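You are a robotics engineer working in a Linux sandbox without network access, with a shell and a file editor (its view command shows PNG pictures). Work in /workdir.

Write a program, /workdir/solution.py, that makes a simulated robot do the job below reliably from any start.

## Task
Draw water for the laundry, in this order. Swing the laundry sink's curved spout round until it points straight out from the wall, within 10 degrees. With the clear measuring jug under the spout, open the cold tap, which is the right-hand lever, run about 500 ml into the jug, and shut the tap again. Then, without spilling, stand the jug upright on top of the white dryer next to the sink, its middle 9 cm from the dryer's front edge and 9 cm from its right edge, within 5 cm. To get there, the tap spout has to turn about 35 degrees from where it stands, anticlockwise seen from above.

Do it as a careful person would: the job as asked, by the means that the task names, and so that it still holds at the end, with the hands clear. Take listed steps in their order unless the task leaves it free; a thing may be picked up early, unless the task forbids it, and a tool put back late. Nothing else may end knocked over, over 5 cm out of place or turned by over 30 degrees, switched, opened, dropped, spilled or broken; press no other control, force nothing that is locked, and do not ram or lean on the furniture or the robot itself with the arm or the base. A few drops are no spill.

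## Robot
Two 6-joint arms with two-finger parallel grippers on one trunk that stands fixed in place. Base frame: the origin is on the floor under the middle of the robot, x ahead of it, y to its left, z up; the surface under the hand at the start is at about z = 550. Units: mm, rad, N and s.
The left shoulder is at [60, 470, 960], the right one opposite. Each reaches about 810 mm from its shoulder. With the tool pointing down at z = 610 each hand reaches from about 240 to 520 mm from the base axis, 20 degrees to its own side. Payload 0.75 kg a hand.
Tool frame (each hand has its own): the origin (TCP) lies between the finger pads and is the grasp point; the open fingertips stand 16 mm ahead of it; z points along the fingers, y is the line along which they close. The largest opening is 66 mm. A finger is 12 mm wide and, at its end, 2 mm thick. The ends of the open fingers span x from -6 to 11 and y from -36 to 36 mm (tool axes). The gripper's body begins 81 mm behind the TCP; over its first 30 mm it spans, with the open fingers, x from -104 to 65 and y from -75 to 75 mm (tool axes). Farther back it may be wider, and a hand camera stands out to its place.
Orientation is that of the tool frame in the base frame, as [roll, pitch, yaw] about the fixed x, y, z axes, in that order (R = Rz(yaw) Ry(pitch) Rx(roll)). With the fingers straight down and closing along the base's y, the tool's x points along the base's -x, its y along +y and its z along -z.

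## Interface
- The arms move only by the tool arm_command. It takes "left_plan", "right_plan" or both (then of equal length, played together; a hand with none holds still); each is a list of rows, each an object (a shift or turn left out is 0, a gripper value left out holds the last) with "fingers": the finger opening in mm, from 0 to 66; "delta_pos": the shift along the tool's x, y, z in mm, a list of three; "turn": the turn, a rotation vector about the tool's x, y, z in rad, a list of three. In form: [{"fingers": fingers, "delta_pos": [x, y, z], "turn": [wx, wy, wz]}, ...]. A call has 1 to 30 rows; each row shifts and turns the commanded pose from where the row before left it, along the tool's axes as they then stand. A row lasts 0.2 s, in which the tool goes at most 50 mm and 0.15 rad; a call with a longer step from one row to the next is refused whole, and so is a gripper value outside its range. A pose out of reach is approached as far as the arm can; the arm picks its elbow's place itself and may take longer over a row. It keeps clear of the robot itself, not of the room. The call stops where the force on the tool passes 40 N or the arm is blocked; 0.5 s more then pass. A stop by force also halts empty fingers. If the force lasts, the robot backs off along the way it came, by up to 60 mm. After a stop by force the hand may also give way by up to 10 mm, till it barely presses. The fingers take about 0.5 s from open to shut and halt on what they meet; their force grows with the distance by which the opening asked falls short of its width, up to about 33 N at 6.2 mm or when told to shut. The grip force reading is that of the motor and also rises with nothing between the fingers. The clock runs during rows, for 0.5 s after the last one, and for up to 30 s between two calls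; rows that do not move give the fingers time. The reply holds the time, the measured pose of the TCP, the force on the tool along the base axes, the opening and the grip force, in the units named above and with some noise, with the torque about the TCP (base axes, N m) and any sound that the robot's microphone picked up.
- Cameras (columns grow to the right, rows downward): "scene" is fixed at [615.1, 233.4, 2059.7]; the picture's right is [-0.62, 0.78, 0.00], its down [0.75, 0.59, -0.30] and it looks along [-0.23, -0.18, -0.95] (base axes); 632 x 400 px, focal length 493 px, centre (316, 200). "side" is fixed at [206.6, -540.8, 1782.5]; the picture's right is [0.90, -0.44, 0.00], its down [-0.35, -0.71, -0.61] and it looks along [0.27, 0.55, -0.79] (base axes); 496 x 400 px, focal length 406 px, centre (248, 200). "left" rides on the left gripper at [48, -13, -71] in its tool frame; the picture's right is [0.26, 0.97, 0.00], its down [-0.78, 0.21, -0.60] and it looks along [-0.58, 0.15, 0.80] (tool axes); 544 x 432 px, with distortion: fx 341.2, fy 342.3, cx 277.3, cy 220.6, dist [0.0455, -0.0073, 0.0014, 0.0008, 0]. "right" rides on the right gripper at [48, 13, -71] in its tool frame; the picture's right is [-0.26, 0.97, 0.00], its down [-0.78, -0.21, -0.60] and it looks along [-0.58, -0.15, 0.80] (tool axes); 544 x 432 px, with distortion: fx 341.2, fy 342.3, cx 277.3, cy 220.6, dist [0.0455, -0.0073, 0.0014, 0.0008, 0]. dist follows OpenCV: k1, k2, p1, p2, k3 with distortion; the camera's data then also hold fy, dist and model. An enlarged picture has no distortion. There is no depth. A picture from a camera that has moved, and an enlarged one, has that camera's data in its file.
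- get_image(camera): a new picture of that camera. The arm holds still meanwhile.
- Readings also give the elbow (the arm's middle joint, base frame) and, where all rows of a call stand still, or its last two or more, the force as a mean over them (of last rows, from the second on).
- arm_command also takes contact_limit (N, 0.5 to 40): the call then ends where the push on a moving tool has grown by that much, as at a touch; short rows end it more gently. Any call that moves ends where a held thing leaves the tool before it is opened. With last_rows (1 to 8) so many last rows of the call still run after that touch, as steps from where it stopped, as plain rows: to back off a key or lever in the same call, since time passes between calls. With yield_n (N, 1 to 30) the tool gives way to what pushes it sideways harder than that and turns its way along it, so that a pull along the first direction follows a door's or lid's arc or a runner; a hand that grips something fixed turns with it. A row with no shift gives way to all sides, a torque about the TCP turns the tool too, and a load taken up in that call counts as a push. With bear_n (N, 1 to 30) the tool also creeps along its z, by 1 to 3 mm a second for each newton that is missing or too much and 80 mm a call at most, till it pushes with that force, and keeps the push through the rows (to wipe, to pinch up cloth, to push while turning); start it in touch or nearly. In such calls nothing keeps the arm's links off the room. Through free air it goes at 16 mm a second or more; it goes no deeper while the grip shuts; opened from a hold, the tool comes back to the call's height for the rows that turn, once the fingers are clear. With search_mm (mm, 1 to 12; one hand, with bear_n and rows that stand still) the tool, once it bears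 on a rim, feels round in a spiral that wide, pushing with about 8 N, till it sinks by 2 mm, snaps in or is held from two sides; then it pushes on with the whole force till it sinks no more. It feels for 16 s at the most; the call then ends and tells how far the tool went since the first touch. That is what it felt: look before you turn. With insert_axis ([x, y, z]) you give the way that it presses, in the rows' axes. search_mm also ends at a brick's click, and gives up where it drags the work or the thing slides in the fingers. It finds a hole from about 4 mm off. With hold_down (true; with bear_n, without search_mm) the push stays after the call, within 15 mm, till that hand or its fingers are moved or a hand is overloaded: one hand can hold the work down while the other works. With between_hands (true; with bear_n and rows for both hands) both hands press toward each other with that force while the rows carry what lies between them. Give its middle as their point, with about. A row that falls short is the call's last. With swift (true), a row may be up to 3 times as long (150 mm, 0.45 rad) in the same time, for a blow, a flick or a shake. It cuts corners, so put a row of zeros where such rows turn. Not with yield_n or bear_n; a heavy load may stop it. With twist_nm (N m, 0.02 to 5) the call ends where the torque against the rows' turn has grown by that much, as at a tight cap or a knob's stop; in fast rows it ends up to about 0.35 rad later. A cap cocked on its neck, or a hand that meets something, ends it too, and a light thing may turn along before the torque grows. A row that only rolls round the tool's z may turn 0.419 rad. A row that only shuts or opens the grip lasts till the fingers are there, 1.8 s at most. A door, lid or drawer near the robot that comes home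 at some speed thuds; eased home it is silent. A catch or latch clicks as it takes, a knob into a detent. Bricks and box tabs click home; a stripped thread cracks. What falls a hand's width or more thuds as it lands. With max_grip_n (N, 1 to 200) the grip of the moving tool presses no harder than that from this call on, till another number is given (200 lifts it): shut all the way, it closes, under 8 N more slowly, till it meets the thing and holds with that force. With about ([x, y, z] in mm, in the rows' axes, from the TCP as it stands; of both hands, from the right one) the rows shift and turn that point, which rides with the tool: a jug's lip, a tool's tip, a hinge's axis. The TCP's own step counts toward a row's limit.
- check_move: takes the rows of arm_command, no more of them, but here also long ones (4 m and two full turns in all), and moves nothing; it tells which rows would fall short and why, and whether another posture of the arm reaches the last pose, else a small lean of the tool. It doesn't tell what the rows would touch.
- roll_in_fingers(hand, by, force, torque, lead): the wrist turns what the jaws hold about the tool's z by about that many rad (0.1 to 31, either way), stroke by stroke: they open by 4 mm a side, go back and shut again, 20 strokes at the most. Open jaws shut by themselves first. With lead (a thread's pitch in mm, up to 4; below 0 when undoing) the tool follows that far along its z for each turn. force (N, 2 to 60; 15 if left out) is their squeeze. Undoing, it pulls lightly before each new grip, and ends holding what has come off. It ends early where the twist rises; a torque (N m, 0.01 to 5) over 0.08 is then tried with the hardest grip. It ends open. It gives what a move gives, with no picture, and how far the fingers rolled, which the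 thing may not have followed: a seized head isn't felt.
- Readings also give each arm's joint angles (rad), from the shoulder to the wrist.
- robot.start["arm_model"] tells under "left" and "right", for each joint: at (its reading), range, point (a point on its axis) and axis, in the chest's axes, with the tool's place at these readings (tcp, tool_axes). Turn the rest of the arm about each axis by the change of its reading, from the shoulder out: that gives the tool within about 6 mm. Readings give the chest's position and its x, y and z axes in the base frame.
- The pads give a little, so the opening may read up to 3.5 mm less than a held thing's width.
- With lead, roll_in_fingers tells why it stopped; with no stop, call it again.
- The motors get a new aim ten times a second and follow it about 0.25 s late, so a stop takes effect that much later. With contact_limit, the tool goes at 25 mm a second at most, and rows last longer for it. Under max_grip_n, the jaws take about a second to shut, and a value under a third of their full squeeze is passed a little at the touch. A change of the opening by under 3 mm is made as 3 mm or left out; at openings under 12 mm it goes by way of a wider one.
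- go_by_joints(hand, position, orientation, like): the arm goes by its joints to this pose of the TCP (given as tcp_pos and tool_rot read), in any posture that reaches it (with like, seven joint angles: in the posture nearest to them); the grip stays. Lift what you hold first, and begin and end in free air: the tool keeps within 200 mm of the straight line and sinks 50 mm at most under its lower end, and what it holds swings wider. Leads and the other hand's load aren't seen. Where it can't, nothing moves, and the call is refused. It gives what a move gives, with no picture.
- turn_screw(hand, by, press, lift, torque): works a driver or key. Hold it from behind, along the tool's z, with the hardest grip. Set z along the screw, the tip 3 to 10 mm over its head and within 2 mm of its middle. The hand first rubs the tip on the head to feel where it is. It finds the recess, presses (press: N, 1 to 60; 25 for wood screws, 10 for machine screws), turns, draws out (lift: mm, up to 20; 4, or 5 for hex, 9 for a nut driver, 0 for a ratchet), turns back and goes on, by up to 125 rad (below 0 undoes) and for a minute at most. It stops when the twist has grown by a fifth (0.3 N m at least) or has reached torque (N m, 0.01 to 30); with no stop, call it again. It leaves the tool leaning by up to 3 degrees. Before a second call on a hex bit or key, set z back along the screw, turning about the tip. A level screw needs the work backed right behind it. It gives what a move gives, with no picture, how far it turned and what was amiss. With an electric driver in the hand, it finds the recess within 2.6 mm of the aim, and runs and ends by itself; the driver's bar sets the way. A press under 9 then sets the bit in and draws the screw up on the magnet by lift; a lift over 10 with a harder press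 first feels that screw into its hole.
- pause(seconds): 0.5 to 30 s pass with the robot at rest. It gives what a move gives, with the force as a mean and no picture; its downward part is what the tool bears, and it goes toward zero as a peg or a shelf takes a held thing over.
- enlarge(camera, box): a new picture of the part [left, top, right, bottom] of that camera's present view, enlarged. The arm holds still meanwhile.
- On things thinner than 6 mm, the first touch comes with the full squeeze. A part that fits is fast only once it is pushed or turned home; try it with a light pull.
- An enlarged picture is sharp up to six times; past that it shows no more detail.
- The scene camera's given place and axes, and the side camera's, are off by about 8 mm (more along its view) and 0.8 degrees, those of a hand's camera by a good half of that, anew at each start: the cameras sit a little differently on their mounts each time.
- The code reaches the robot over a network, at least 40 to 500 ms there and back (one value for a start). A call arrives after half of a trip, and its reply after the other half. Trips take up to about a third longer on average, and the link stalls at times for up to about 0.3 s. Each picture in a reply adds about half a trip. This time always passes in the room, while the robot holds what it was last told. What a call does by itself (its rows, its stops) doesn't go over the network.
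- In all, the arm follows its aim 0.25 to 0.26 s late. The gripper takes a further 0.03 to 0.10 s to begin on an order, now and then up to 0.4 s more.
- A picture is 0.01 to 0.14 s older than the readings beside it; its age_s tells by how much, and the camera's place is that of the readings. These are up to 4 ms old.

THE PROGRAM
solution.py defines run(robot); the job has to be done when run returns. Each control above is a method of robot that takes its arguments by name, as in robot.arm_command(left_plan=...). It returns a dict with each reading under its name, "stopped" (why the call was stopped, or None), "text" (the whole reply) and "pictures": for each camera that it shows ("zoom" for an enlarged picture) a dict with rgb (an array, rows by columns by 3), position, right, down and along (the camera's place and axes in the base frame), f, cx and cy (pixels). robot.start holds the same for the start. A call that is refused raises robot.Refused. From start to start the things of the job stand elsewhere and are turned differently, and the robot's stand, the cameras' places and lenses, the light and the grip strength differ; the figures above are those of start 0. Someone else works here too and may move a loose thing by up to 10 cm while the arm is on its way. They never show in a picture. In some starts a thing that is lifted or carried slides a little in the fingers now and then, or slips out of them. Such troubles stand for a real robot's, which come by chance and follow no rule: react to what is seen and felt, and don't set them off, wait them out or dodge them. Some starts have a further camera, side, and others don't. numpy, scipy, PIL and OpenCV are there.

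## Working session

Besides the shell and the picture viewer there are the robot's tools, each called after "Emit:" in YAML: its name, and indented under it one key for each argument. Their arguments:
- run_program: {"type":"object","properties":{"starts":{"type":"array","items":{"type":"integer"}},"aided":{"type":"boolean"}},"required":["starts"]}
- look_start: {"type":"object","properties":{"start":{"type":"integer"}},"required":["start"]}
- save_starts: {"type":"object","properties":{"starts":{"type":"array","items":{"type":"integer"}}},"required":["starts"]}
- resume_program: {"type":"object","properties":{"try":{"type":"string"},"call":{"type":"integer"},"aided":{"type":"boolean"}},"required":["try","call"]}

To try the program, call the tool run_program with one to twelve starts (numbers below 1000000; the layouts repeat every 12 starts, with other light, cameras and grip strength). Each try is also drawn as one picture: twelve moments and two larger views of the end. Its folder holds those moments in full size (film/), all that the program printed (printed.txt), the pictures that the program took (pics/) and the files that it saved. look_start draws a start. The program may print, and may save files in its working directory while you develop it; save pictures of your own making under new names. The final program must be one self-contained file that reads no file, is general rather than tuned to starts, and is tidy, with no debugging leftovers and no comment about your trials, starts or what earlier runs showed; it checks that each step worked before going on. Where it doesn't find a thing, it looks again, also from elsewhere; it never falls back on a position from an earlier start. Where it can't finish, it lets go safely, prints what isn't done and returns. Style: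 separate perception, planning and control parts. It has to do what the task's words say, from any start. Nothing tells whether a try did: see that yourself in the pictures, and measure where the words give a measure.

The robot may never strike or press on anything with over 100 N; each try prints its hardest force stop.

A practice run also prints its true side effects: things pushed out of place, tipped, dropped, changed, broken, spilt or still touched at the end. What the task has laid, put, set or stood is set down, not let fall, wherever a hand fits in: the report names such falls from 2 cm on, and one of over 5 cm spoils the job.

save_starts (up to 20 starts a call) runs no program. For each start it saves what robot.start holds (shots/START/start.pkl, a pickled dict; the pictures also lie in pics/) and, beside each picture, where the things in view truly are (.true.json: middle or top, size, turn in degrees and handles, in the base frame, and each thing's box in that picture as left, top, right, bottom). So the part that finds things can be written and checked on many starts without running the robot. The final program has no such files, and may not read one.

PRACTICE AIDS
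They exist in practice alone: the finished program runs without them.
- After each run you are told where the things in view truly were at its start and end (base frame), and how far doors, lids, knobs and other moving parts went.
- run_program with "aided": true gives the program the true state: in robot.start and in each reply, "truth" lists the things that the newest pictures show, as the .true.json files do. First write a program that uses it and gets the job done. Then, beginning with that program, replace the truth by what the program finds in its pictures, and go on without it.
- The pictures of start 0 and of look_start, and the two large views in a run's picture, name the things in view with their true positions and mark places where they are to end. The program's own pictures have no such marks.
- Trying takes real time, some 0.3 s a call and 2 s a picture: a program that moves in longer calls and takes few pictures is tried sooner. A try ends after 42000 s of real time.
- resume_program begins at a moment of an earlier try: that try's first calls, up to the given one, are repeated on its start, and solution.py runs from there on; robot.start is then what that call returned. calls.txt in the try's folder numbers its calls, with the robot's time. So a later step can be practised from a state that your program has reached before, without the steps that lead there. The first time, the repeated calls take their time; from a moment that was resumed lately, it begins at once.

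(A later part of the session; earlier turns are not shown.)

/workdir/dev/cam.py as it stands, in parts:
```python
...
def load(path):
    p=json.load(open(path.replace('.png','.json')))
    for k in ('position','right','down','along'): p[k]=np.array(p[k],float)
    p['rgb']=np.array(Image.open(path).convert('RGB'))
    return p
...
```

```bash
cd /workdir; ls; ls dev runs shots | head -80; cat dev/kin.py; cat dev/arm.py
```

```text
dev
pics
runs
shots
solution.py
start0
dev:
__pycache__
arm.py
cam.py
fitsink.py
ident.py
kin.py
m.png
m_left.png
m_right.png
m_scene.png
m_side.png
mont.py
right2.png
scene2.png
side2.png
sinkfit.pkl
summ.py
t1.py
t2.py
t3.py
t4.py
tilt.txt
vis.py

runs:
002_start2
003_start2
004_start8
005_start8
006_start15
006_start6
007_start8
008_start8
009_start8
010_start1
010_start22
010_start8

shots:
0
1
10
11
12
13
14
15
16
17
18
19
2
3
4
5
6
7
8
9
import numpy as np, pickle
from scipy.spatial.transform import Rotation as Rot
def rv(v): return Rot.from_rotvec(v).as_matrix()
def lg(R): return Rot.from_matrix(R).as_rotvec()
def rpy(a): return Rot.from_euler('xyz',a).as_matrix()
def unit(v): v=np.array(v,float); return v/np.linalg.norm(v)
def Rz(d): return rv([0,0,np.radians(d)])
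def Ry(d): return rv([0,np.radians(d),0])
DOWN=np.diag([-1.,1,-1])
def tool(heading,tilt,roll=0):
    "tilt from straight down toward heading (deg); roll about tool z"
    return Rz(heading)@Ry(-tilt)@DOWN@Rz(roll)
class Kin:
    def __init__(s,start,hand):
        m=start['arm_model'][hand]; c=np.array(start['chest position'])
        s.q0=np.array(m['at']); s.lim=np.array(m['range']); s.pt=np.array(m['point'])+c
        s.ax=np.array(m['axis']); n=np.linalg.norm(s.ax,axis=1); s.ax[n>0]/=n[n>0,None]
        s.tcp=np.array(m['tcp'])+c; u,_,vt=np.linalg.svd(np.array(m['tool_axes']).T); s.R0=u@vt
    def fk(s,q):
        R=np.eye(3);t=np.zeros(3);P=[];A=[]
        for i in range(7):
            P.append(R@s.pt[i]+t);A.append(R@s.ax[i])
            E=rv(s.ax[i]*(q[i]-s.q0[i])); t=t+R@(s.pt[i]-E@s.pt[i]); R=R@E
        return R@s.tcp+t,R@s.R0,np.array(P),np.array(A)
    def ik(s,p,R,q,it=60):
        q=np.array(q,float)
        for _ in range(it):
            pp,RR,P,A=s.fk(q); e=np.r_[p-pp,200*lg(R@RR.T)]
            if np.linalg.norm(e)<0.05: break
            J=np.r_[np.cross(A,pp-P).T,200*A.T]
            dq=J.T@np.linalg.solve(J@J.T+25*np.eye(6),e); dq*=min(1,0.3/(np.abs(dq).max()+1e-9))
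            q=np.clip(q+dq,s.lim[:,0],s.lim[:,1])
        return q,np.linalg.norm(e)
if __name__=='__main__':
    np.set_printoptions(precision=2,suppress=True)
    st=pickle.load(open('shots/2/start.pkl','rb'));K=Kin(st,'right')
    def show(n,p,R,q=None):
        q,e=K.ik(np.array(p,float),R,K.q0 if q is None else q,200);_,_,P,A=K.fk(q)
        print(n,'err %.1f'%e,np.degrees(q).round(0),'elbow',P[3].round(0),'wrist',P[5].round(0),'reach %.0f'%np.linalg.norm(P[5]-P[1]));return q
    print(np.linalg.norm(K.pt[3]-K.pt[1]),np.linalg.norm(K.pt[5]-K.pt[3]),np.linalg.norm(K.tcp-K.pt[5]))
    for t in (45,60,75,90):
        show(f'spout0 {t}',[641,-161,1100],tool(0,t));show(f'spout1 {t}',[607,-270,1100],tool(0,t))
    for t in (55,60,70,80,90):
        show(f'lever {t}',[797,-291,990],tool(10,t));show(f'lever open {t}',[740,-291,960],tool(10,t))
    for t in (0,20,40,60):
        show(f'jug {t}',[590,-175,675],tool(25,t))
    for t in (45,55,65,75):
        show(f'goal {t}',[340+50,250-20,975],tool(65,t));show(f'goal handle {t}',[340-29,250-74,950],tool(68,t))
import numpy as np
from kin import *
np.set_printoptions(precision=1,suppress=True,linewidth=200)
class Arm:
    def __init__(s,robot,hand,start=None):
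        s.robot=robot;s.hand=hand;s.K=Kin(start or robot.start,hand);s.take(robot.start);s.cp=s.p.copy();s.cR=s.R.copy()
    def take(s,r):
        h=s.hand;s.r=r;s.p=np.array(r[h+'_tcp_pos']);s.R=rpy(r[h+'_tool_rot']);s.q=np.array(r[h+'_joint angles'])
        s.w=r[h+'_gripper_width'];s.F=np.array(r[h+'_wrist_force']);s.T=np.array(r[h+'_ft_torque']);s.t=r['clock'];s.gf=r[h+'_finger_force']
        with open('log.pkl','ab') as f: pickle.dump((h,s.t,s.q,s.p,s.R,s.F,s.T,s.w),f)
    def send(s,rows,**k):
        r=s.robot.arm_command(**{s.hand+'_plan':rows},**k);s.take(r)
        if r['stopped']: print('STOP',r['stopped'])
        return r
    def rows(s,poses,p,R):
        out=[]
        for p2,R2 in poses:
            out.append({'delta_pos':(R.T@(p2-p)).tolist(),'turn':lg(R.T@R2).tolist()});p,R=p2,R2
        return out
    def line(s,p0,R0,p,R,step=40,astep=0.12):
        w=lg(R@R0.T);n=max(1,int(np.ceil(max(np.linalg.norm(p-p0)/step,np.linalg.norm(w)/astep))))
        return [(p0+(p-p0)*i/n,rv(w*i/n)@R0) for i in range(1,n+1)]
    def show(s,n,p=None,R=None):
        e='' if p is None else f'err {s.p-p} {np.degrees(lg(s.R@R.T))}'
        print(f'{n}: t={s.t} p={s.p} {e} F={s.F} T={s.T.round(2).tolist()} w={s.w} gf={s.gf} q={np.degrees(s.q).round(0)}')
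    def path(s,poses,fingers=None,**k):
        rows=s.rows(poses,s.cp,s.cR)
        if fingers is not None: rows[0]['fingers']=fingers
        for i in range(0,len(rows),30):
            r=s.send(rows[i:i+30],**k)
            if r['stopped']:
                s.cp,s.cR=s.p.copy(),s.R.copy();return r
        s.cp,s.cR=poses[-1];return r
    def move(s,p,R=None,step=40,astep=0.12,fix=0,name=None,**k):
        p=np.array(p,float);R=s.cR if R is None else R
        r=s.path(s.line(s.cp,s.cR,p,R,step,astep),**k)
        for _ in range(fix):
            e=p-s.p;w=lg(R@s.R.T)
            if np.linalg.norm(e)<1.5: break
            r=s.path(s.line(s.cp,s.cR,s.cp+e,rv(w)@s.cR,step,astep))
        if name: s.show(name,p,R)
        return r
    def gbj(s,p,R,like=None,name=None):
        k={} if like is None else {'like':[float(x) for x in like]}
        r=s.robot.go_by_joints(hand=s.hand,position=[float(x) for x in p],orientation=Rot.from_matrix(R).as_euler('xyz').tolist(),**k);s.take(r)
        s.cp,s.cR=np.array(p,float),R
        if name: s.show(name,s.cp,R)
    def grip(s,w,n=3,**k):
        return s.send([{'fingers':w}]+[{}]*(n-1),**k)
def thing(r,name):
    for t in r.get('truth',[]):
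        if t['name']==name: return t
def zoomat(robot,cam,pic,X,size):
    import cam as C
    c=C.proj(pic,np.array(X,float))[0];z=(np.array(X)-pic['position'])@pic['along'];h=size*pic['f']/z/2
    H,W=pic['rgb'].shape[:2];a=W/H
    box=[int(max(0,c[0]-h*a)),int(max(0,c[1]-h)),int(min(W,c[0]+h*a)),int(min(H,c[1]+h))]
    return robot.enlarge(camera=cam,box=box)
def campose(A,X,heading,tilt):
    R=tool(heading,tilt);off=np.array([48,13 if A.hand=='right' else -13,-71.]);return np.array(X)-R@off,R
import pickle
def model(): return pickle.load(open('/workdir/shots/8/start.pkl','rb'))
```

```bash
cd /workdir; cat dev/vis.py; cat dev/fitsink.py; cat dev/mont.py; cat dev/cam.py
```

```text
import numpy as np, cv2, json
from scipy.ndimage import map_coordinates
from scipy.optimize import least_squares
from kin import rv,lg,unit,Rz
import cam as C
from PIL import Image
class View:
    def __init__(s,p):
        if isinstance(p,str): p=C.load(p)
        s.pos=np.array(p['position'],float);s.R=C.Rm(p);s.f=np.array([p['f'],p.get('fy',p['f'])]);s.c=np.array([p['cx'],p['cy']])-0.5
        rgb=np.asarray(p['rgb'])
        if 'dist' in p:
            K=np.array([[s.f[0],0,s.c[0]],[0,s.f[1],s.c[1]],[0,0,1]])
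            m=cv2.initUndistortRectifyMap(K,np.array(p['dist'],float),None,K,rgb.shape[1::-1],cv2.CV_32FC1)
            rgb=cv2.remap(rgb,*m,cv2.INTER_CUBIC,borderMode=cv2.BORDER_REPLICATE)
        s.rgb=rgb;s.g=rgb.astype(np.float32).mean(2);s.d=np.zeros(6)
    def pose(s,d=None):
        d=s.d if d is None else d
        return s.pos+d[:3],rv(d[3:])@s.R
    def proj(s,X,d=None):
        p,R=s.pose(d);Y=(X-p)@R
        return s.c+s.f*Y[...,:2]/np.maximum(Y[...,2:],1)
    def ray(s,uv):
        p,R=s.pose();r=R@np.r_[(np.array(uv)-s.c)/s.f,1];return r/np.linalg.norm(r)
def rrect(x0,x1,y0,y1,r,z,step=15):
    P=[]
    cs=[(x1-r,y1-r,0),(x0+r,y1-r,90),(x0+r,y0+r,180),(x1-r,y0+r,270)]
    for cx,cy,a in cs:
        for t in np.radians(a+np.linspace(0,90,7)):P.append([cx+r*np.cos(t),cy+r*np.sin(t),z])
    P.append(P[0]);return np.array(P)
def circle(c,r,n=48):
    t=np.linspace(0,2*np.pi,n+1);return np.array(c)+r*np.stack([np.cos(t),np.sin(t),0*t],1)
def draw(v,curves,scale=2,col=(255,0,0),im=None):
    if im is None: im=cv2.resize(v.rgb,None,fx=scale,fy=scale,interpolation=cv2.INTER_CUBIC)
    for c in curves:
        uv=(v.proj(np.array(c,float))+0.5)*scale-0.5
        cv2.polylines(im,[np.clip(uv*16,-1e6,1e6).astype(np.int32)],False,col,1,cv2.LINE_AA,4)
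    return im
import sys; sys.path.insert(0,'dev')
from vis import *; from mont import mont; import glob,pickle
from scipy.sparse import lil_matrix
names='zr x0 x1 hw t xl hl fx0 fx1 fhw dx dr1 dr2 dz Dx Dy'.split()
p0=np.array([860,252,744,280.3,8.6,851,278,298,713,255,530,30,20,551,250,380.]);SIG=np.full(16,30.);SIG[[0,3,14]]=[.05,.05,.3]
def seg(a,b,n):
    a=np.array(a,float);b=np.array(b,float);t=np.linspace(0,1,n)[:,None];return a+(b-a)*t,np.tile(unit(b-a),(n,1))
def circ(c,r,n):
    t=np.linspace(0,2*np.pi,n,endpoint=False);return np.array(c)+r*np.stack([np.cos(t),np.sin(t),0*t],1),np.stack([-np.sin(t),np.cos(t),0*t],1)
def edges(p):
    zr,x0,x1,hw,t,xl,hl,fx0,fx1,fhw,dx,dr1,dr2,dz,Dx,Dy=p;E=[]
    # sign +1: brighter to the left of the direction (seen from above); loops run anticlockwise, so left = inside
    for k,s in ((0,1),(t,-1)):
        E+=[(*seg([690,hw-k,zr],[290,hw-k,zr],20),s),(*seg([x0+k,235,zr],[x0+k,-235,zr],20),s),(*seg([290,k-hw,zr],[690,k-hw,zr],20),s)]
    E+=[(*seg([x1-t,-235,zr],[x1-t,235,zr],20),-1),(*seg([xl,-265,zr],[xl,265,zr],20),1),(*seg([835,hl,zr],[755,hl,zr],6),1),(*seg([755,-hl,zr],[835,-hl,zr],6),1)]
    E+=[(*seg([fx1,-200,550],[fx1,200,550],20),2),(*seg([670,fhw,550],[330,fhw,550],20),3),(*seg([330,-fhw,550],[670,-fhw,550],20),3),(*seg([fx0,200,550],[fx0,-200,550],20),3)]
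    E+=[(*circ([dx,0,dz],dr1,16),-1),(*circ([dx,0,dz],dr2,12),1)]
    E+=[(*seg([Dx,950,850],[Dx,400,850],20),1),(*seg([260,Dy,850],[800,Dy,850],20),1)]
    return np.concatenate([e[0] for e in E]),np.concatenate([e[1] for e in E]),np.concatenate([[e[2]]*len(e[0]) for e in E]),np.concatenate([[i]*len(e[0]) for i,e in enumerate(E)])
def normals(v,X,T):
    uv=v.proj(X);t=v.proj(X+T)-uv;t/=np.linalg.norm(t,axis=1,keepdims=True);return uv,np.stack([t[:,1],-t[:,0]],1)
def prof(img,uv,n,offs):
    P=uv[:,None]+n[:,None]*offs[None,:,None];return map_coordinates(img,[P[...,1],P[...,0]],order=1,mode='nearest')
def match(v,X,T,S,rng):
    uv,n=normals(v,X,T);offs=np.arange(-rng-1,rng+1.01,0.25);g=prof(v.b,uv,n,offs)
    d=(g[:,8:]-g[:,:-8])/2;d2=(2*g[:,4:-4]-g[:,8:]-g[:,:-8]);o=offs[4:-4]
    r=np.where((np.abs(S)==1)[:,None],d*S[:,None],np.where((S==2)[:,None],d2,-d2))
    k=r.argmax(1);s=r[np.arange(len(k)),k];H,W=v.g.shape
    ok=(k>0)&(k<len(o)-1)&(s>np.where(np.abs(S)==1,2,1.0))&(uv[:,0]>3)&(uv[:,0]<W-3)&(uv[:,1]>3)&(uv[:,1]<H-3)
    return ok,uv+n*o[k][:,None],n
def coarse(v,X,T,S,rng):
    uv,n=normals(v,X,T);gy,gx=np.gradient(cv2.GaussianBlur(v.g,(0,0),1.0));H,W=v.g.shape;best=[]
    m=(np.abs(S)==1);uv=uv[m];n=n[m];S=S[m]
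    for a in range(-rng,rng+1):
        for b in range(-rng,rng+1):
            u=np.round(uv+[a,b]).astype(int);ok=(u[:,0]>=0)&(u[:,0]<W)&(u[:,1]>=0)&(u[:,1]<H);u=u[ok]
            best.append((np.tanh(S[ok]*(gx[u[:,1],u[:,0]]*n[ok,0]+gy[u[:,1],u[:,0]]*n[ok,1])/4).sum(),a,b))
    _,a,b=max(best);v.d[3:]=v.R@[b/v.f[1],-a/v.f[0],0]
if __name__=='__main__':
    groups=[]
    for s in range(20):
        y=[t for t in json.load(open(f'shots/{s}/pics/000_scene.true.json'))['things'] if t['name']=='tap spout'][0]['pivot'][1]
        for c in ('scene','side'): groups.append(dict(y=y,views=[View(f'shots/{s}/pics/000_{c}.png')],name=f'{s}{c}'))
    for run,y in (('006_start15',-220),('006_start6',-270)):
        for c in ('scene','side'):
            V=[View(f) for f in sorted(glob.glob(f'runs/{run}/pics/*_{c}.png'))[-1:]]
            V+=[v for v in map(View,sorted(glob.glob(f'runs/{run}/pics/*zoom.png'))) if np.allclose(v.pos,V[0].pos)]
            groups.append(dict(y=y,views=V,name=run+c))
    p=p0.copy()
    for g in groups:
        X,T,S,I=edges(p);v=g['views'][0];coarse(v,X+[0,g['y'],0],T,S,14)
        for w in g['views']: w.d=v.d;w.b=cv2.GaussianBlur(w.g,(0,0),0.7)
    for it,rng in enumerate((5,4,3,3,2,2,1.5,1.5,1.5,1.5,1.5,1.5)):
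        X,T,S,I=edges(p);obs=[]
        for gi,g in enumerate(groups):
            for v in g['views']:
                k=v.f[0]/g['views'][0].f[0]
                if k>1.1 and it<3: continue
                ok,q,n=match(v,X+[0,g['y'],0],T,S,int(rng*k**0.8) if k>1.1 else rng);obs.append((gi,v,ok,q[ok],n[ok],k**-0.5))
        def res(z):
            X=edges(z[:len(p)])[0];D=z[len(p):].reshape(-1,6)*[8,8,8,.01,.01,.01];r=[]
            for gi,v,ok,q,n,w in obs:
                e=w*((v.proj(X[ok]+[0,groups[gi]['y'],0],D[gi])-q)*n).sum(1)/0.5;r.append(e/np.sqrt(np.sqrt(1+e*e/2)))
            return np.concatenate(r+[z[len(p):]*1.5,(z[:len(p)]-p0)/SIG])
        z=np.r_[p,np.concatenate([g['views'][0].d/[8,8,8,.01,.01,.01] for g in groups])]
        for _ in range(3):
            r0=res(z);J=np.zeros((len(r0),len(z)));gid=np.concatenate([[o[0]]*len(o[3]) for o in obs]+[np.repeat(np.arange(len(groups)),6),[-1]*len(p)]).astype(int)
            for k in range(len(p)): e=np.zeros(len(z));e[k]=.01;J[:,k]=(res(z+e)-r0)/.01
            for k in range(6):
                e=np.zeros(len(z));e[len(p)+k::6]=.001;dd=(res(z+e)-r0)/.001;m=gid>=0;J[np.nonzero(m)[0],len(p)+6*gid[m]+k]=dd[m]
            z=z-np.linalg.solve(J.T@J,J.T@r0)*0.8
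        p=z[:len(p)]
        for g,d in zip(groups,z[len(p):].reshape(-1,6)*[8,8,8,.01,.01,.01]): g['views'][0].d[:]=d
        print(it,len(r0),np.sqrt(np.mean(r0**2)).round(2),dict(zip(names,p.round(1).tolist())))
    D=np.array([g['views'][0].d for g in groups]);print(D.mean(0).round(3),D.std(0).round(3))
    pickle.dump((p,{g['name']:g['views'][0].d for g in groups}),open('dev/sinkfit.pkl','wb'))
import sys
from PIL import Image,ImageDraw
def mont(files,out,cols=3,scale=1.0,labels=None):
    ims=[Image.open(f).convert('RGB') if isinstance(f,str) else Image.fromarray(f) for f in files]
    ims=[i.resize((int(i.width*scale),int(i.height*scale)),Image.LANCZOS) for i in ims]
    w=max(i.width for i in ims);h=max(i.height for i in ims)
    rows=(len(ims)+cols-1)//cols
    M=Image.new('RGB',(w*cols,h*rows))
    for k,i in enumerate(ims):
        M.paste(i,((k%cols)*w,(k//cols)*h))
        l=labels[k] if labels else (files[k] if isinstance(files[k],str) else str(k))
        ImageDraw.Draw(M).text(((k%cols)*w+3,(k//cols)*h+3),str(l)[-45:],fill=(255,0,0))
    M.save(out)
if __name__=='__main__':
    mont(sys.argv[4:],sys.argv[1],int(sys.argv[2]),float(sys.argv[3]))
import json, numpy as np, cv2
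from PIL import Image
from scipy.spatial.transform import Rotation as Rot
def load(path):
    p=json.load(open(path.replace('.png','.json')))
    for k in ('position','right','down','along'): p[k]=np.array(p[k],float)
    p['rgb']=np.array(Image.open(path).convert('RGB'))
    return p
def Rm(p): 
    M=np.stack([p['right'],p['down'],p['along']],1); u,_,vt=np.linalg.svd(M); return u@vt
def proj(p,X):
    d=(np.atleast_2d(X)-p['position'])@Rm(p)
    x=d[:,0]/d[:,2];y=d[:,1]/d[:,2]
    if 'dist' in p:
        k1,k2,p1,p2,k3=p['dist'];r2=x*x+y*y;k=1+k1*r2+k2*r2*r2
        x,y=x*k+2*p1*x*y+p2*(r2+2*x*x),y*k+p1*(r2+2*y*y)+2*p2*x*y
    return np.stack([p['cx']+p['f']*x,p['cy']+p.get('fy',p['f'])*y],1)
def ray(p,uv):
    x=(uv[0]-p['cx'])/p['f'];y=(uv[1]-p['cy'])/p.get('fy',p['f'])
    if 'dist' in p:
        x,y=cv2.undistortPoints(np.array([[[x,y]]]),np.eye(3),np.array(p['dist'],float))[0,0]
    d=Rm(p)@[x,y,1];return d/np.linalg.norm(d)
def onz(p,uv,z):
    d=ray(p,uv);return p['position']+d*(z-p['position'][2])/d[2]
def aim(p,X,uv):
    a=ray(p,uv);b=np.array(X)-p['position'];b/=np.linalg.norm(b)
    R=Rot.from_rotvec(np.cross(a,b)).as_matrix();q=dict(p)
    for k in ('right','down','along'):q[k]=R@p[k]
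    print('aim deg',np.degrees(np.linalg.norm(np.cross(a,b))).round(2))
    return q
def tri(obs):
    A=np.zeros((3,3));b=np.zeros(3)
    for p,uv in obs:
        d=ray(p,uv);M=np.eye(3)-np.outer(d,d);A+=M;b+=M@p['position']
    X=np.linalg.solve(A,b)
    return X.round(1),[np.round(proj(p,X)[0]-uv,1).tolist() for p,uv in obs]
```

```bash
cd /workdir; cat dev/t1.py dev/t2.py dev/t3.py dev/t4.py; cat shots/0/pics/000_scene.true.json; ls shots/0/pics; python3 dev/mont.py dev/m.png 2 1.3 shots/0/pics/000_scene.png shots/0/pics/000_side.png shots/0/pics/000_right.png shots/0/pics/000_left.png
```

```text
import sys; sys.path.insert(0,'dev')
from cam import *
d='runs/002_start2/pics/'
P=[797,-270,950]
a=aim(load(d+'001_zoom.png'),P,(241,193));b=aim(load(d+'003_zoom.png'),P,(323,212));c=aim(load(d+'004_zoom.png'),P,(241,228))
print('blue',tri([(a,(304,298)),(b,(413,263)),(c,(93,191))]))
print('coldtip',tri([(a,(343,201)),(b,(475,205)),(c,(89,360))]))
print('hottip',tri([(a,(187,64)),(b,(238,133)),(c,(416,323))]))
print('red',tri([(b,(198,195)),(c,(381,153))]))
print('flange',tri([(a,(213,272)),(b,(278,258)),(c,(230,88))]))
print('outlet',onz(b,(162,292),1070),onz(b,(162,292),1090))
a=load(d+'000_side.png');b=load(d+'000_scene.png');c=load(d+'000_right.png')
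for n,p in (('side',a),('scene',b),('right',c)):
    Image.fromarray(p['rgb']).resize((p['rgb'].shape[1]*2,p['rgb'].shape[0]*2),Image.LANCZOS).save(f'dev/{n}2.png')
import sys; sys.path.insert(0,'dev')
from cam import *
np.set_printoptions(precision=1,suppress=True)
d='runs/002_start2/pics/'
P=[797,-270,950]
def fix(z,f,uv):
    q=aim(load(d+z),P,uv);p=load(d+f)
    for k in ('right','down','along'):p[k]=q[k]
    return p
a=fix('001_zoom.png','000_side.png',(241,193));b=fix('003_zoom.png','000_scene.png',(323,212))
S=lambda x,y:((x-1264)/2,y/2)
A=lambda x,y:(x/2,y/2)
print('drain',tri([(a,A(581,715)),(b,S(2168,516))]))
print('plug',tri([(a,A(714,411)),(b,S(2146,223))]))
print('rim FL',tri([(a,A(312,468)),(b,S(1944,615))]))
print('rim BL',tri([(a,A(640,390)),(b,S(2060,250))]))
print('rim BR',tri([(a,A(925,720)),(b,S(2500,385))]))
print('floor BL',tri([(a,A(618,548)),(b,S(2048,357))]))
print('dryer FR',tri([(a,A(296,433)),(b,S(1850,590))]))
print('dryer BR',tri([(a,A(655,345)),(b,S(1997,162))]))
for n,uv in dict(l=(2000,425),l2=(1960,545),f=(2050,668),f2=(2200,722),r=(2480,560),b=(2300,312),ledgeBL=(2080,170),ledgeBR=(2520,298)).items(): print(n,onz(b,S(*uv),870))
for n,uv in dict(bl=(2048,357),br=(2362,457),l=(1985,540)).items(): print(n,onz(b,S(*uv),550))
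print('shelf',[onz(b,S(2117,129),z) for z in (1400,1420)])
print('table',[onz(b,S(1700,600),z) for z in (800,850)],[onz(a,A(270,600),z) for z in (800,850)])
import sys; sys.path.insert(0,'dev')
from vis import *; from mont import mont; import glob,pickle
np.set_printoptions(precision=1,suppress=True)
p,D=pickle.load(open('dev/sinkfit.pkl','rb'))
def V(run,n):
    v=View(f'runs/{run}/pics/{n}.png');v.d=D[run+('side' if v.pos[1]<-400 else 'scene')];return v
def tri(obs):
    A=np.zeros((3,3));b=np.zeros(3)
    for v,uv in obs:
        d=v.ray(uv);M=np.eye(3)-np.outer(d,d);A+=M;b+=M@v.pose()[0]
    X=np.linalg.solve(A,b);return X,[(v.proj(X)-uv).round(1).tolist() for v,uv in obs]
if __name__=='__main__':
    r='006_start15';a=V(r,'018_zoom');b=V(r,'028_zoom')
    print('blue',tri([(a,(320,346)),(b,(355+68,294))]));print('tip',tri([(a,(369,222)),(b,(432+68,230))]));print('collar',tri([(a,(246,188)),(b,(243+68,203))]))
    a=V(r,'019_zoom');b=V(r,'029_zoom');print('outlet',tri([(a,(117,254)),(b,(94+68,274))]))
    def jug(c,yaw):
        M=[circle([0,0,145],58),circle([0,0,0],48),[[58,0,125],[85,0,125],[95,0,110],[90,0,40]],[[0,0,145],[-75,0,145]]]
        return [np.array(m,float)@Rz(yaw).T+c for m in M]
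    ims=[]
    for r,n,c,yaw in (('006_start15','022_zoom',[573,-189,550],89),('006_start15','031_zoom',[573,-189,550],89),('006_start6','-',[593,-264,550],91)):
        for k in ([n] if n!='-' else [f[-12:-4] for f in np.array(sorted(glob.glob(f'runs/{r}/pics/*zoom.png')))[[7,15]]]):
            print(r,k);v=V(r,k);im=draw(v,jug(np.array(c),yaw),2);ims.append(im[:,(im.shape[1]-900)//2:][:,:900])
    mont(ims,'dev/m.png',2,1)
import sys; sys.path.insert(0,'dev')
from t3 import *
from scipy.optimize import brentq
def px(v,x,y):
    W=v.rgb.shape[1]*2;return np.array([(x%900+(W-900)//2+.5)/2-.5,(y%800+.5)/2-.5])
a=V('006_start15','022_zoom');b=V('006_start15','031_zoom');c=V('006_start6','021_zoom');d=V('006_start6','030_zoom')
def fitc(obs,z0):
    def res(q):
        r=[]
        for v,pts in obs:
            for u in pts:
                o=v.pose()[0];dd=v.ray(px(v,*u));X=o+dd*(q[3]-o[2])/dd[2];r.append(np.hypot(*(X[:2]-q[:2]))-q[2])
        return r
    s=least_squares(res,[580,-230,55,z0]);print(s.x,np.round(s.fun,1));return s.x
r1=fitc([(a,[(205,310),(260,170),(450,92),(620,150),(715,320),(260,460)]),(b,[(1172,370),(1230,230),(1420,140),(1600,225),(1250,560)])],695)
b1=fitc([(a,[(240,660),(330,775),(560,780),(615,715)]),(b,[(1114,480),(1160,600),(1300,675)])],550)
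i1=fitc([(a,[(450,455),(380,470),(550,480)]),(b,[(1300,305),(1230,325),(1420,350),(1488,490)])],555)
r2=fitc([(c,[(285,1100),(350,960),(530,892),(700,960),(785,1130),(370,1270)]),(d,[(1240,1170),(1310,1020),(1480,938),(1660,1020),(1740,1200),(1320,1350)])],695)
b2=fitc([(c,[(258,1330),(330,1480),(480,1537),(620,1470)]),(d,[(1177,1200),(1230,1330)])],550)
def loc(X,r,yaw): return (X-[r[0],r[1],550])@Rz(yaw)
for n,u,w in (('hbottom',(322,258),(1000,308)),('attach L',(338,157),(1181,311)),('attach R',(422,130),(1228,238)),('lip',(560,592),(1692,548))):
    X,e=tri([(a,px(a,*u)),(b,px(b,*w))]);print(n,loc(X,r1,89),e)
for n,u,w in (('hbottom',(232,1045),(1122,965)),('attach L',(340,990),(1283,1040)),('attach R',(411,939),(1352,986)),('lip',(745,1345),(1715,1415)),('250',(638,1196),(1550,1076)),('500',(663,1143),(1583,1062)),('750',(688,1092),(1615,1048)),('1000',(712,1042),(1647,1036))):
    X,e=tri([(c,px(c,*u)),(d,px(d,*w))]);L=loc(X,r2,91);print(n,L,np.hypot(*L[:2]).round(1),e)
{"time_s": 0.0, "things": [{"name": "tap spout", "centre": [733.0, -225.0, 1130.0], "handles": [[641.0, -161.0, 1093.0]], "moves": "turns", "axis": [0.0, 0.0, 1.0], "pivot": [797.0, -270.0, 950.0], "now": -35.0, "shut_open": [0.0, 60.0], "box": [37, 225, 163, 283]}, {"name": "measuring jug", "centre": [589.0, -318.0, 622.0], "size": [173.0, 120.0, 145.0], "yaw": 2.0, "tilt": 0, "foot_top_z": [550.0, 695.0], "handles": [[669.0, -315.0, 630.0]], "box": [149, 200, 196, 256]}, {"name": "tumble dryer top", "top": [535.0, 410.0, 850.0], "size": [580.0, 550.0], "yaw": -90.0}, {"name": "hand towel", "centre": [552.0, 548.0, 861.0], "corners": [[696.0, 450.0, 860.0], [704.0, 647.0, 864.0], [401.0, 650.0, 853.0], [405.0, 449.0, 853.0]], "top_z": 883.0, "own_corners": [[401.0, 650.0, 853.0], [399.0, 643.0, 859.0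], [397.0, 635.0, 864.0], [415.0, 649.0, 870.0]], "lies_open": 0.26, "box": [425, 343, 518, 400]}, {"name": "tumble dryer program dial", "centre": [236.0, 415.0, 776.0], "handles": [[234.0, 415.0, 776.0]], "moves": "turns", "axis": [1.0, 0.0, 0.0], "pivot": [246.0, 415.0, 776.0], "now": 0.0, "shut_open": [0.0, 315.0], "box": [456, 274, 472, 286]}, {"name": "tumble dryer water tank", "centre": [318.0, 598.0, 768.0], "handles": [[222.0, 600.0, 751.0]], "moves": "slides", "axis": [-1.0, 0.0, 0.0], "now": 0.0, "shut_open": [0.0, 200.0], "box": [504, 309, 527, 326]}]}000_left.json
000_left.png
000_left.true.json
000_right.json
000_right.png
000_right.true.json
000_scene.json
000_scene.png
000_scene.true.json
000_side.json
000_side.png
000_side.true.json
```

View /workdir/dev/m.png

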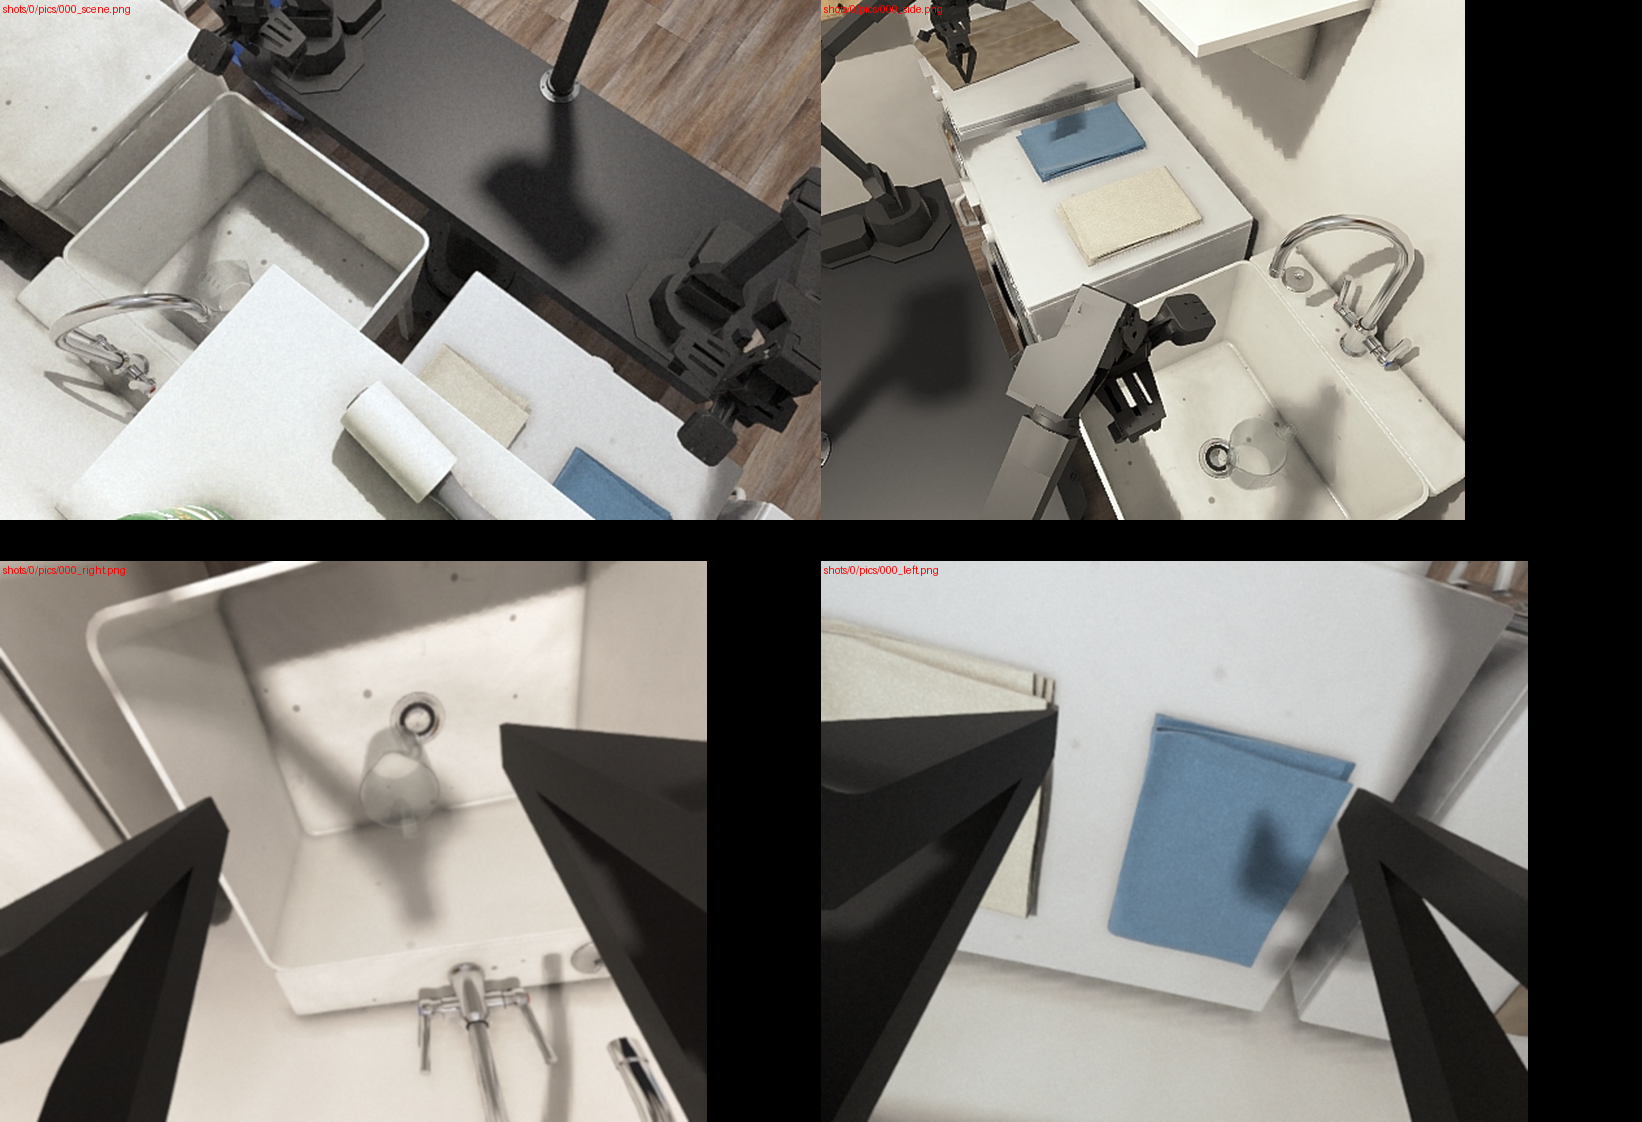

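```bash
cd /workdir; df -h . | tail -1; python3 - <<'E'
import pickle,json,numpy as np
np.set_printoptions(precision=3,suppress=True,linewidth=160)
st=pickle.load(open('shots/2/start.pkl','rb'))
for h in ('right','left'):
    m=st['arm_model'][h]
    for k in m: print(h,k,np.array(m[k]).tolist())
for s in range(12):
    T={}
    for c in ('scene','side','left','right'):
        try:
            for t in json.load(open(f'shots/{s}/pics/000_{c}.true.json'))['things']: T[t['name']]=t
        except Exception as e: pass
    y0=T['tap spout']['pivot'][1]
    print(s,y0,[ (np.array(c[:2])-[0,y0]).tolist() for c in T['hand towel']['corners']], [k for k in T if k not in('tap spout','hand towel','measuring jug')][:0])
print(list(T))
E
ls runs/007_start8 runs/007_start8/pics | head -30; head -20 runs/007_start8/calls.txt
```

```text
/dev/vda        252G  1.6G   80G   2% /
right at [0.85783, 0.09058, 0.0, 0.9711, 0.00035, 2.08986, 0.85696]
right range [[-3.05433, 3.05433], [-1.81514, 1.22173], [0.0, 0.0], [0.03491, 3.10669], [-3.05433, 3.05433], [-1.8326, 2.19911], [-3.05433, 3.05433]]
right point [[60.0, -470.0, -48.0], [60.0, -470.0, 0.0], [60.0, -470.0, 0.0], [116.5, -404.6, 293.4], [230.8, -272.5, 390.9], [287.9, -206.5, 439.6], [287.2, -207.2, 334.9]]
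right axis [[0.0, 0.0, 1.0], [-0.7564, 0.6541, 0.0], [0.0, 0.0, 0.0], [-0.7564, 0.6541, 0.0], [0.5711, 0.6605, 0.4874], [-0.7565, 0.654, 0.0003], [-0.0067, -0.0073, -1.0]]
right slides [False, False, False, False, False, False, False]
right tcp [286.6, -207.9, 239.9]
right tool_axes [[-1.0, -0.0002, 0.0059], [-0.0002, 1.0, -0.0073], [-0.0059, -0.0073, -1.0]]
left at [0.00227, -0.28693, 0.0, 1.40639, -0.0014, 2.03069, 0.00192]
left range [[-3.05433, 3.05433], [-1.81514, 1.22173], [0.0, 0.0], [0.03491, 3.10669], [-3.05433, 3.05433], [-1.8326, 2.19911], [-3.05433, 3.05433]]
left point [[60.0, 470.0, -48.1], [60.0, 470.0, 0.0], [60.0, 470.0, 0.0], [32.2, 470.1, 304.6], [212.2, 469.7, 391.8], [302.2, 469.5, 435.4], [301.3, 469.6, 330.7]]
left axis [[0.0, 0.0, -1.0], [0.0022, 1.0, 0.0], [0.0, 0.0, 0.0], [0.0022, 1.0, 0.0], [-0.8999, 0.002, -0.4361], [0.0016, 1.0, 0.0013], [0.0087, -0.0013, 1.0]]
left slides [False, False, False, False, False, False, False]
left tcp [300.5, 469.7, 235.7]
left tool_axes [[-1.0, -0.0012, 0.0079], [-0.0012, 1.0, 0.0013], [-0.0079, 0.0013, -1.0]]
0 -270.0 [[696.0, 720.0], [704.0, 917.0], [401.0, 920.0], [405.0, 719.0]] []
1 -220.0 [[696.0, 720.0], [704.0, 917.0], [401.0, 920.0], [405.0, 719.0]] []
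2 -270.0 [[696.0, 720.0], [703.0, 917.0], [401.0, 920.0], [404.0, 719.0]] []
3 -220.0 [[696.0, 720.0], [703.0, 917.0], [401.0, 920.0], [404.0, 719.0]] []
4 -270.0 [[696.0, 720.0], [704.0, 917.0], [401.0, 920.0], [405.0, 719.0]] []
5 -270.0 [[696.0, 720.0], [704.0, 917.0], [401.0, 920.0], [405.0, 719.0]] []
6 -270.0 [[696.0, 720.0], [703.0, 917.0], [401.0, 920.0], [404.0, 719.0]] []
7 -270.0 [[696.0, 720.0], [703.0, 917.0], [401.0, 920.0], [404.0, 719.0]] []
8 -270.0 [[696.0, 720.0], [704.0, 917.0], [401.0, 920.0], [405.0, 719.0]] []
9 -320.0 [[696.0, 720.0], [704.0, 917.0], [401.0, 920.0], [405.0, 719.0]] []
10 -320.0 [[696.0, 720.0], [704.0, 917.0], [401.0, 920.0], [405.0, 719.0]] []
11 -270.0 [[696.0, 720.0], [703.0, 917.0], [401.0, 920.0], [404.0, 719.0]] []
['tap spout', 'measuring jug', 'tumble dryer top', 'hand towel', 'tumble dryer program dial', 'tumble dryer water tank']
runs/007_start8:
calls.txt
film
film.png
pics
printed.txt
solution.py

runs/007_start8/pics:
041_zoom.json
041_zoom.png
045_right.json
045_right.png
048_left.json
048_left.png
050_right.json
050_right.png
052_right.json
052_right.png
054_right.json
054_right.png
056_right.json
056_right.png
059_zoom.json
059_zoom.png
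061_zoom.json
061_zoom.png
063_zoom.json
063_zoom.png
066_zoom.json
1 3.0 s arm_command
2 3.8 s arm_command
3 3.9 s get_image
4 5.8 s arm_command
5 6.6 s arm_command
6 6.7 s get_image
7 6.9 s enlarge
8 11.4 s arm_command
9 12.8 s arm_command
10 12.9 s get_image
11 14.2 s arm_command
12 14.3 s get_image
13 15.5 s arm_command
14 15.7 s get_image
15 16.9 s arm_command
16 17.0 s get_image
17 18.3 s arm_command
18 18.4 s get_image
19 19.3 s arm_command
20 20.1 s arm_command
```

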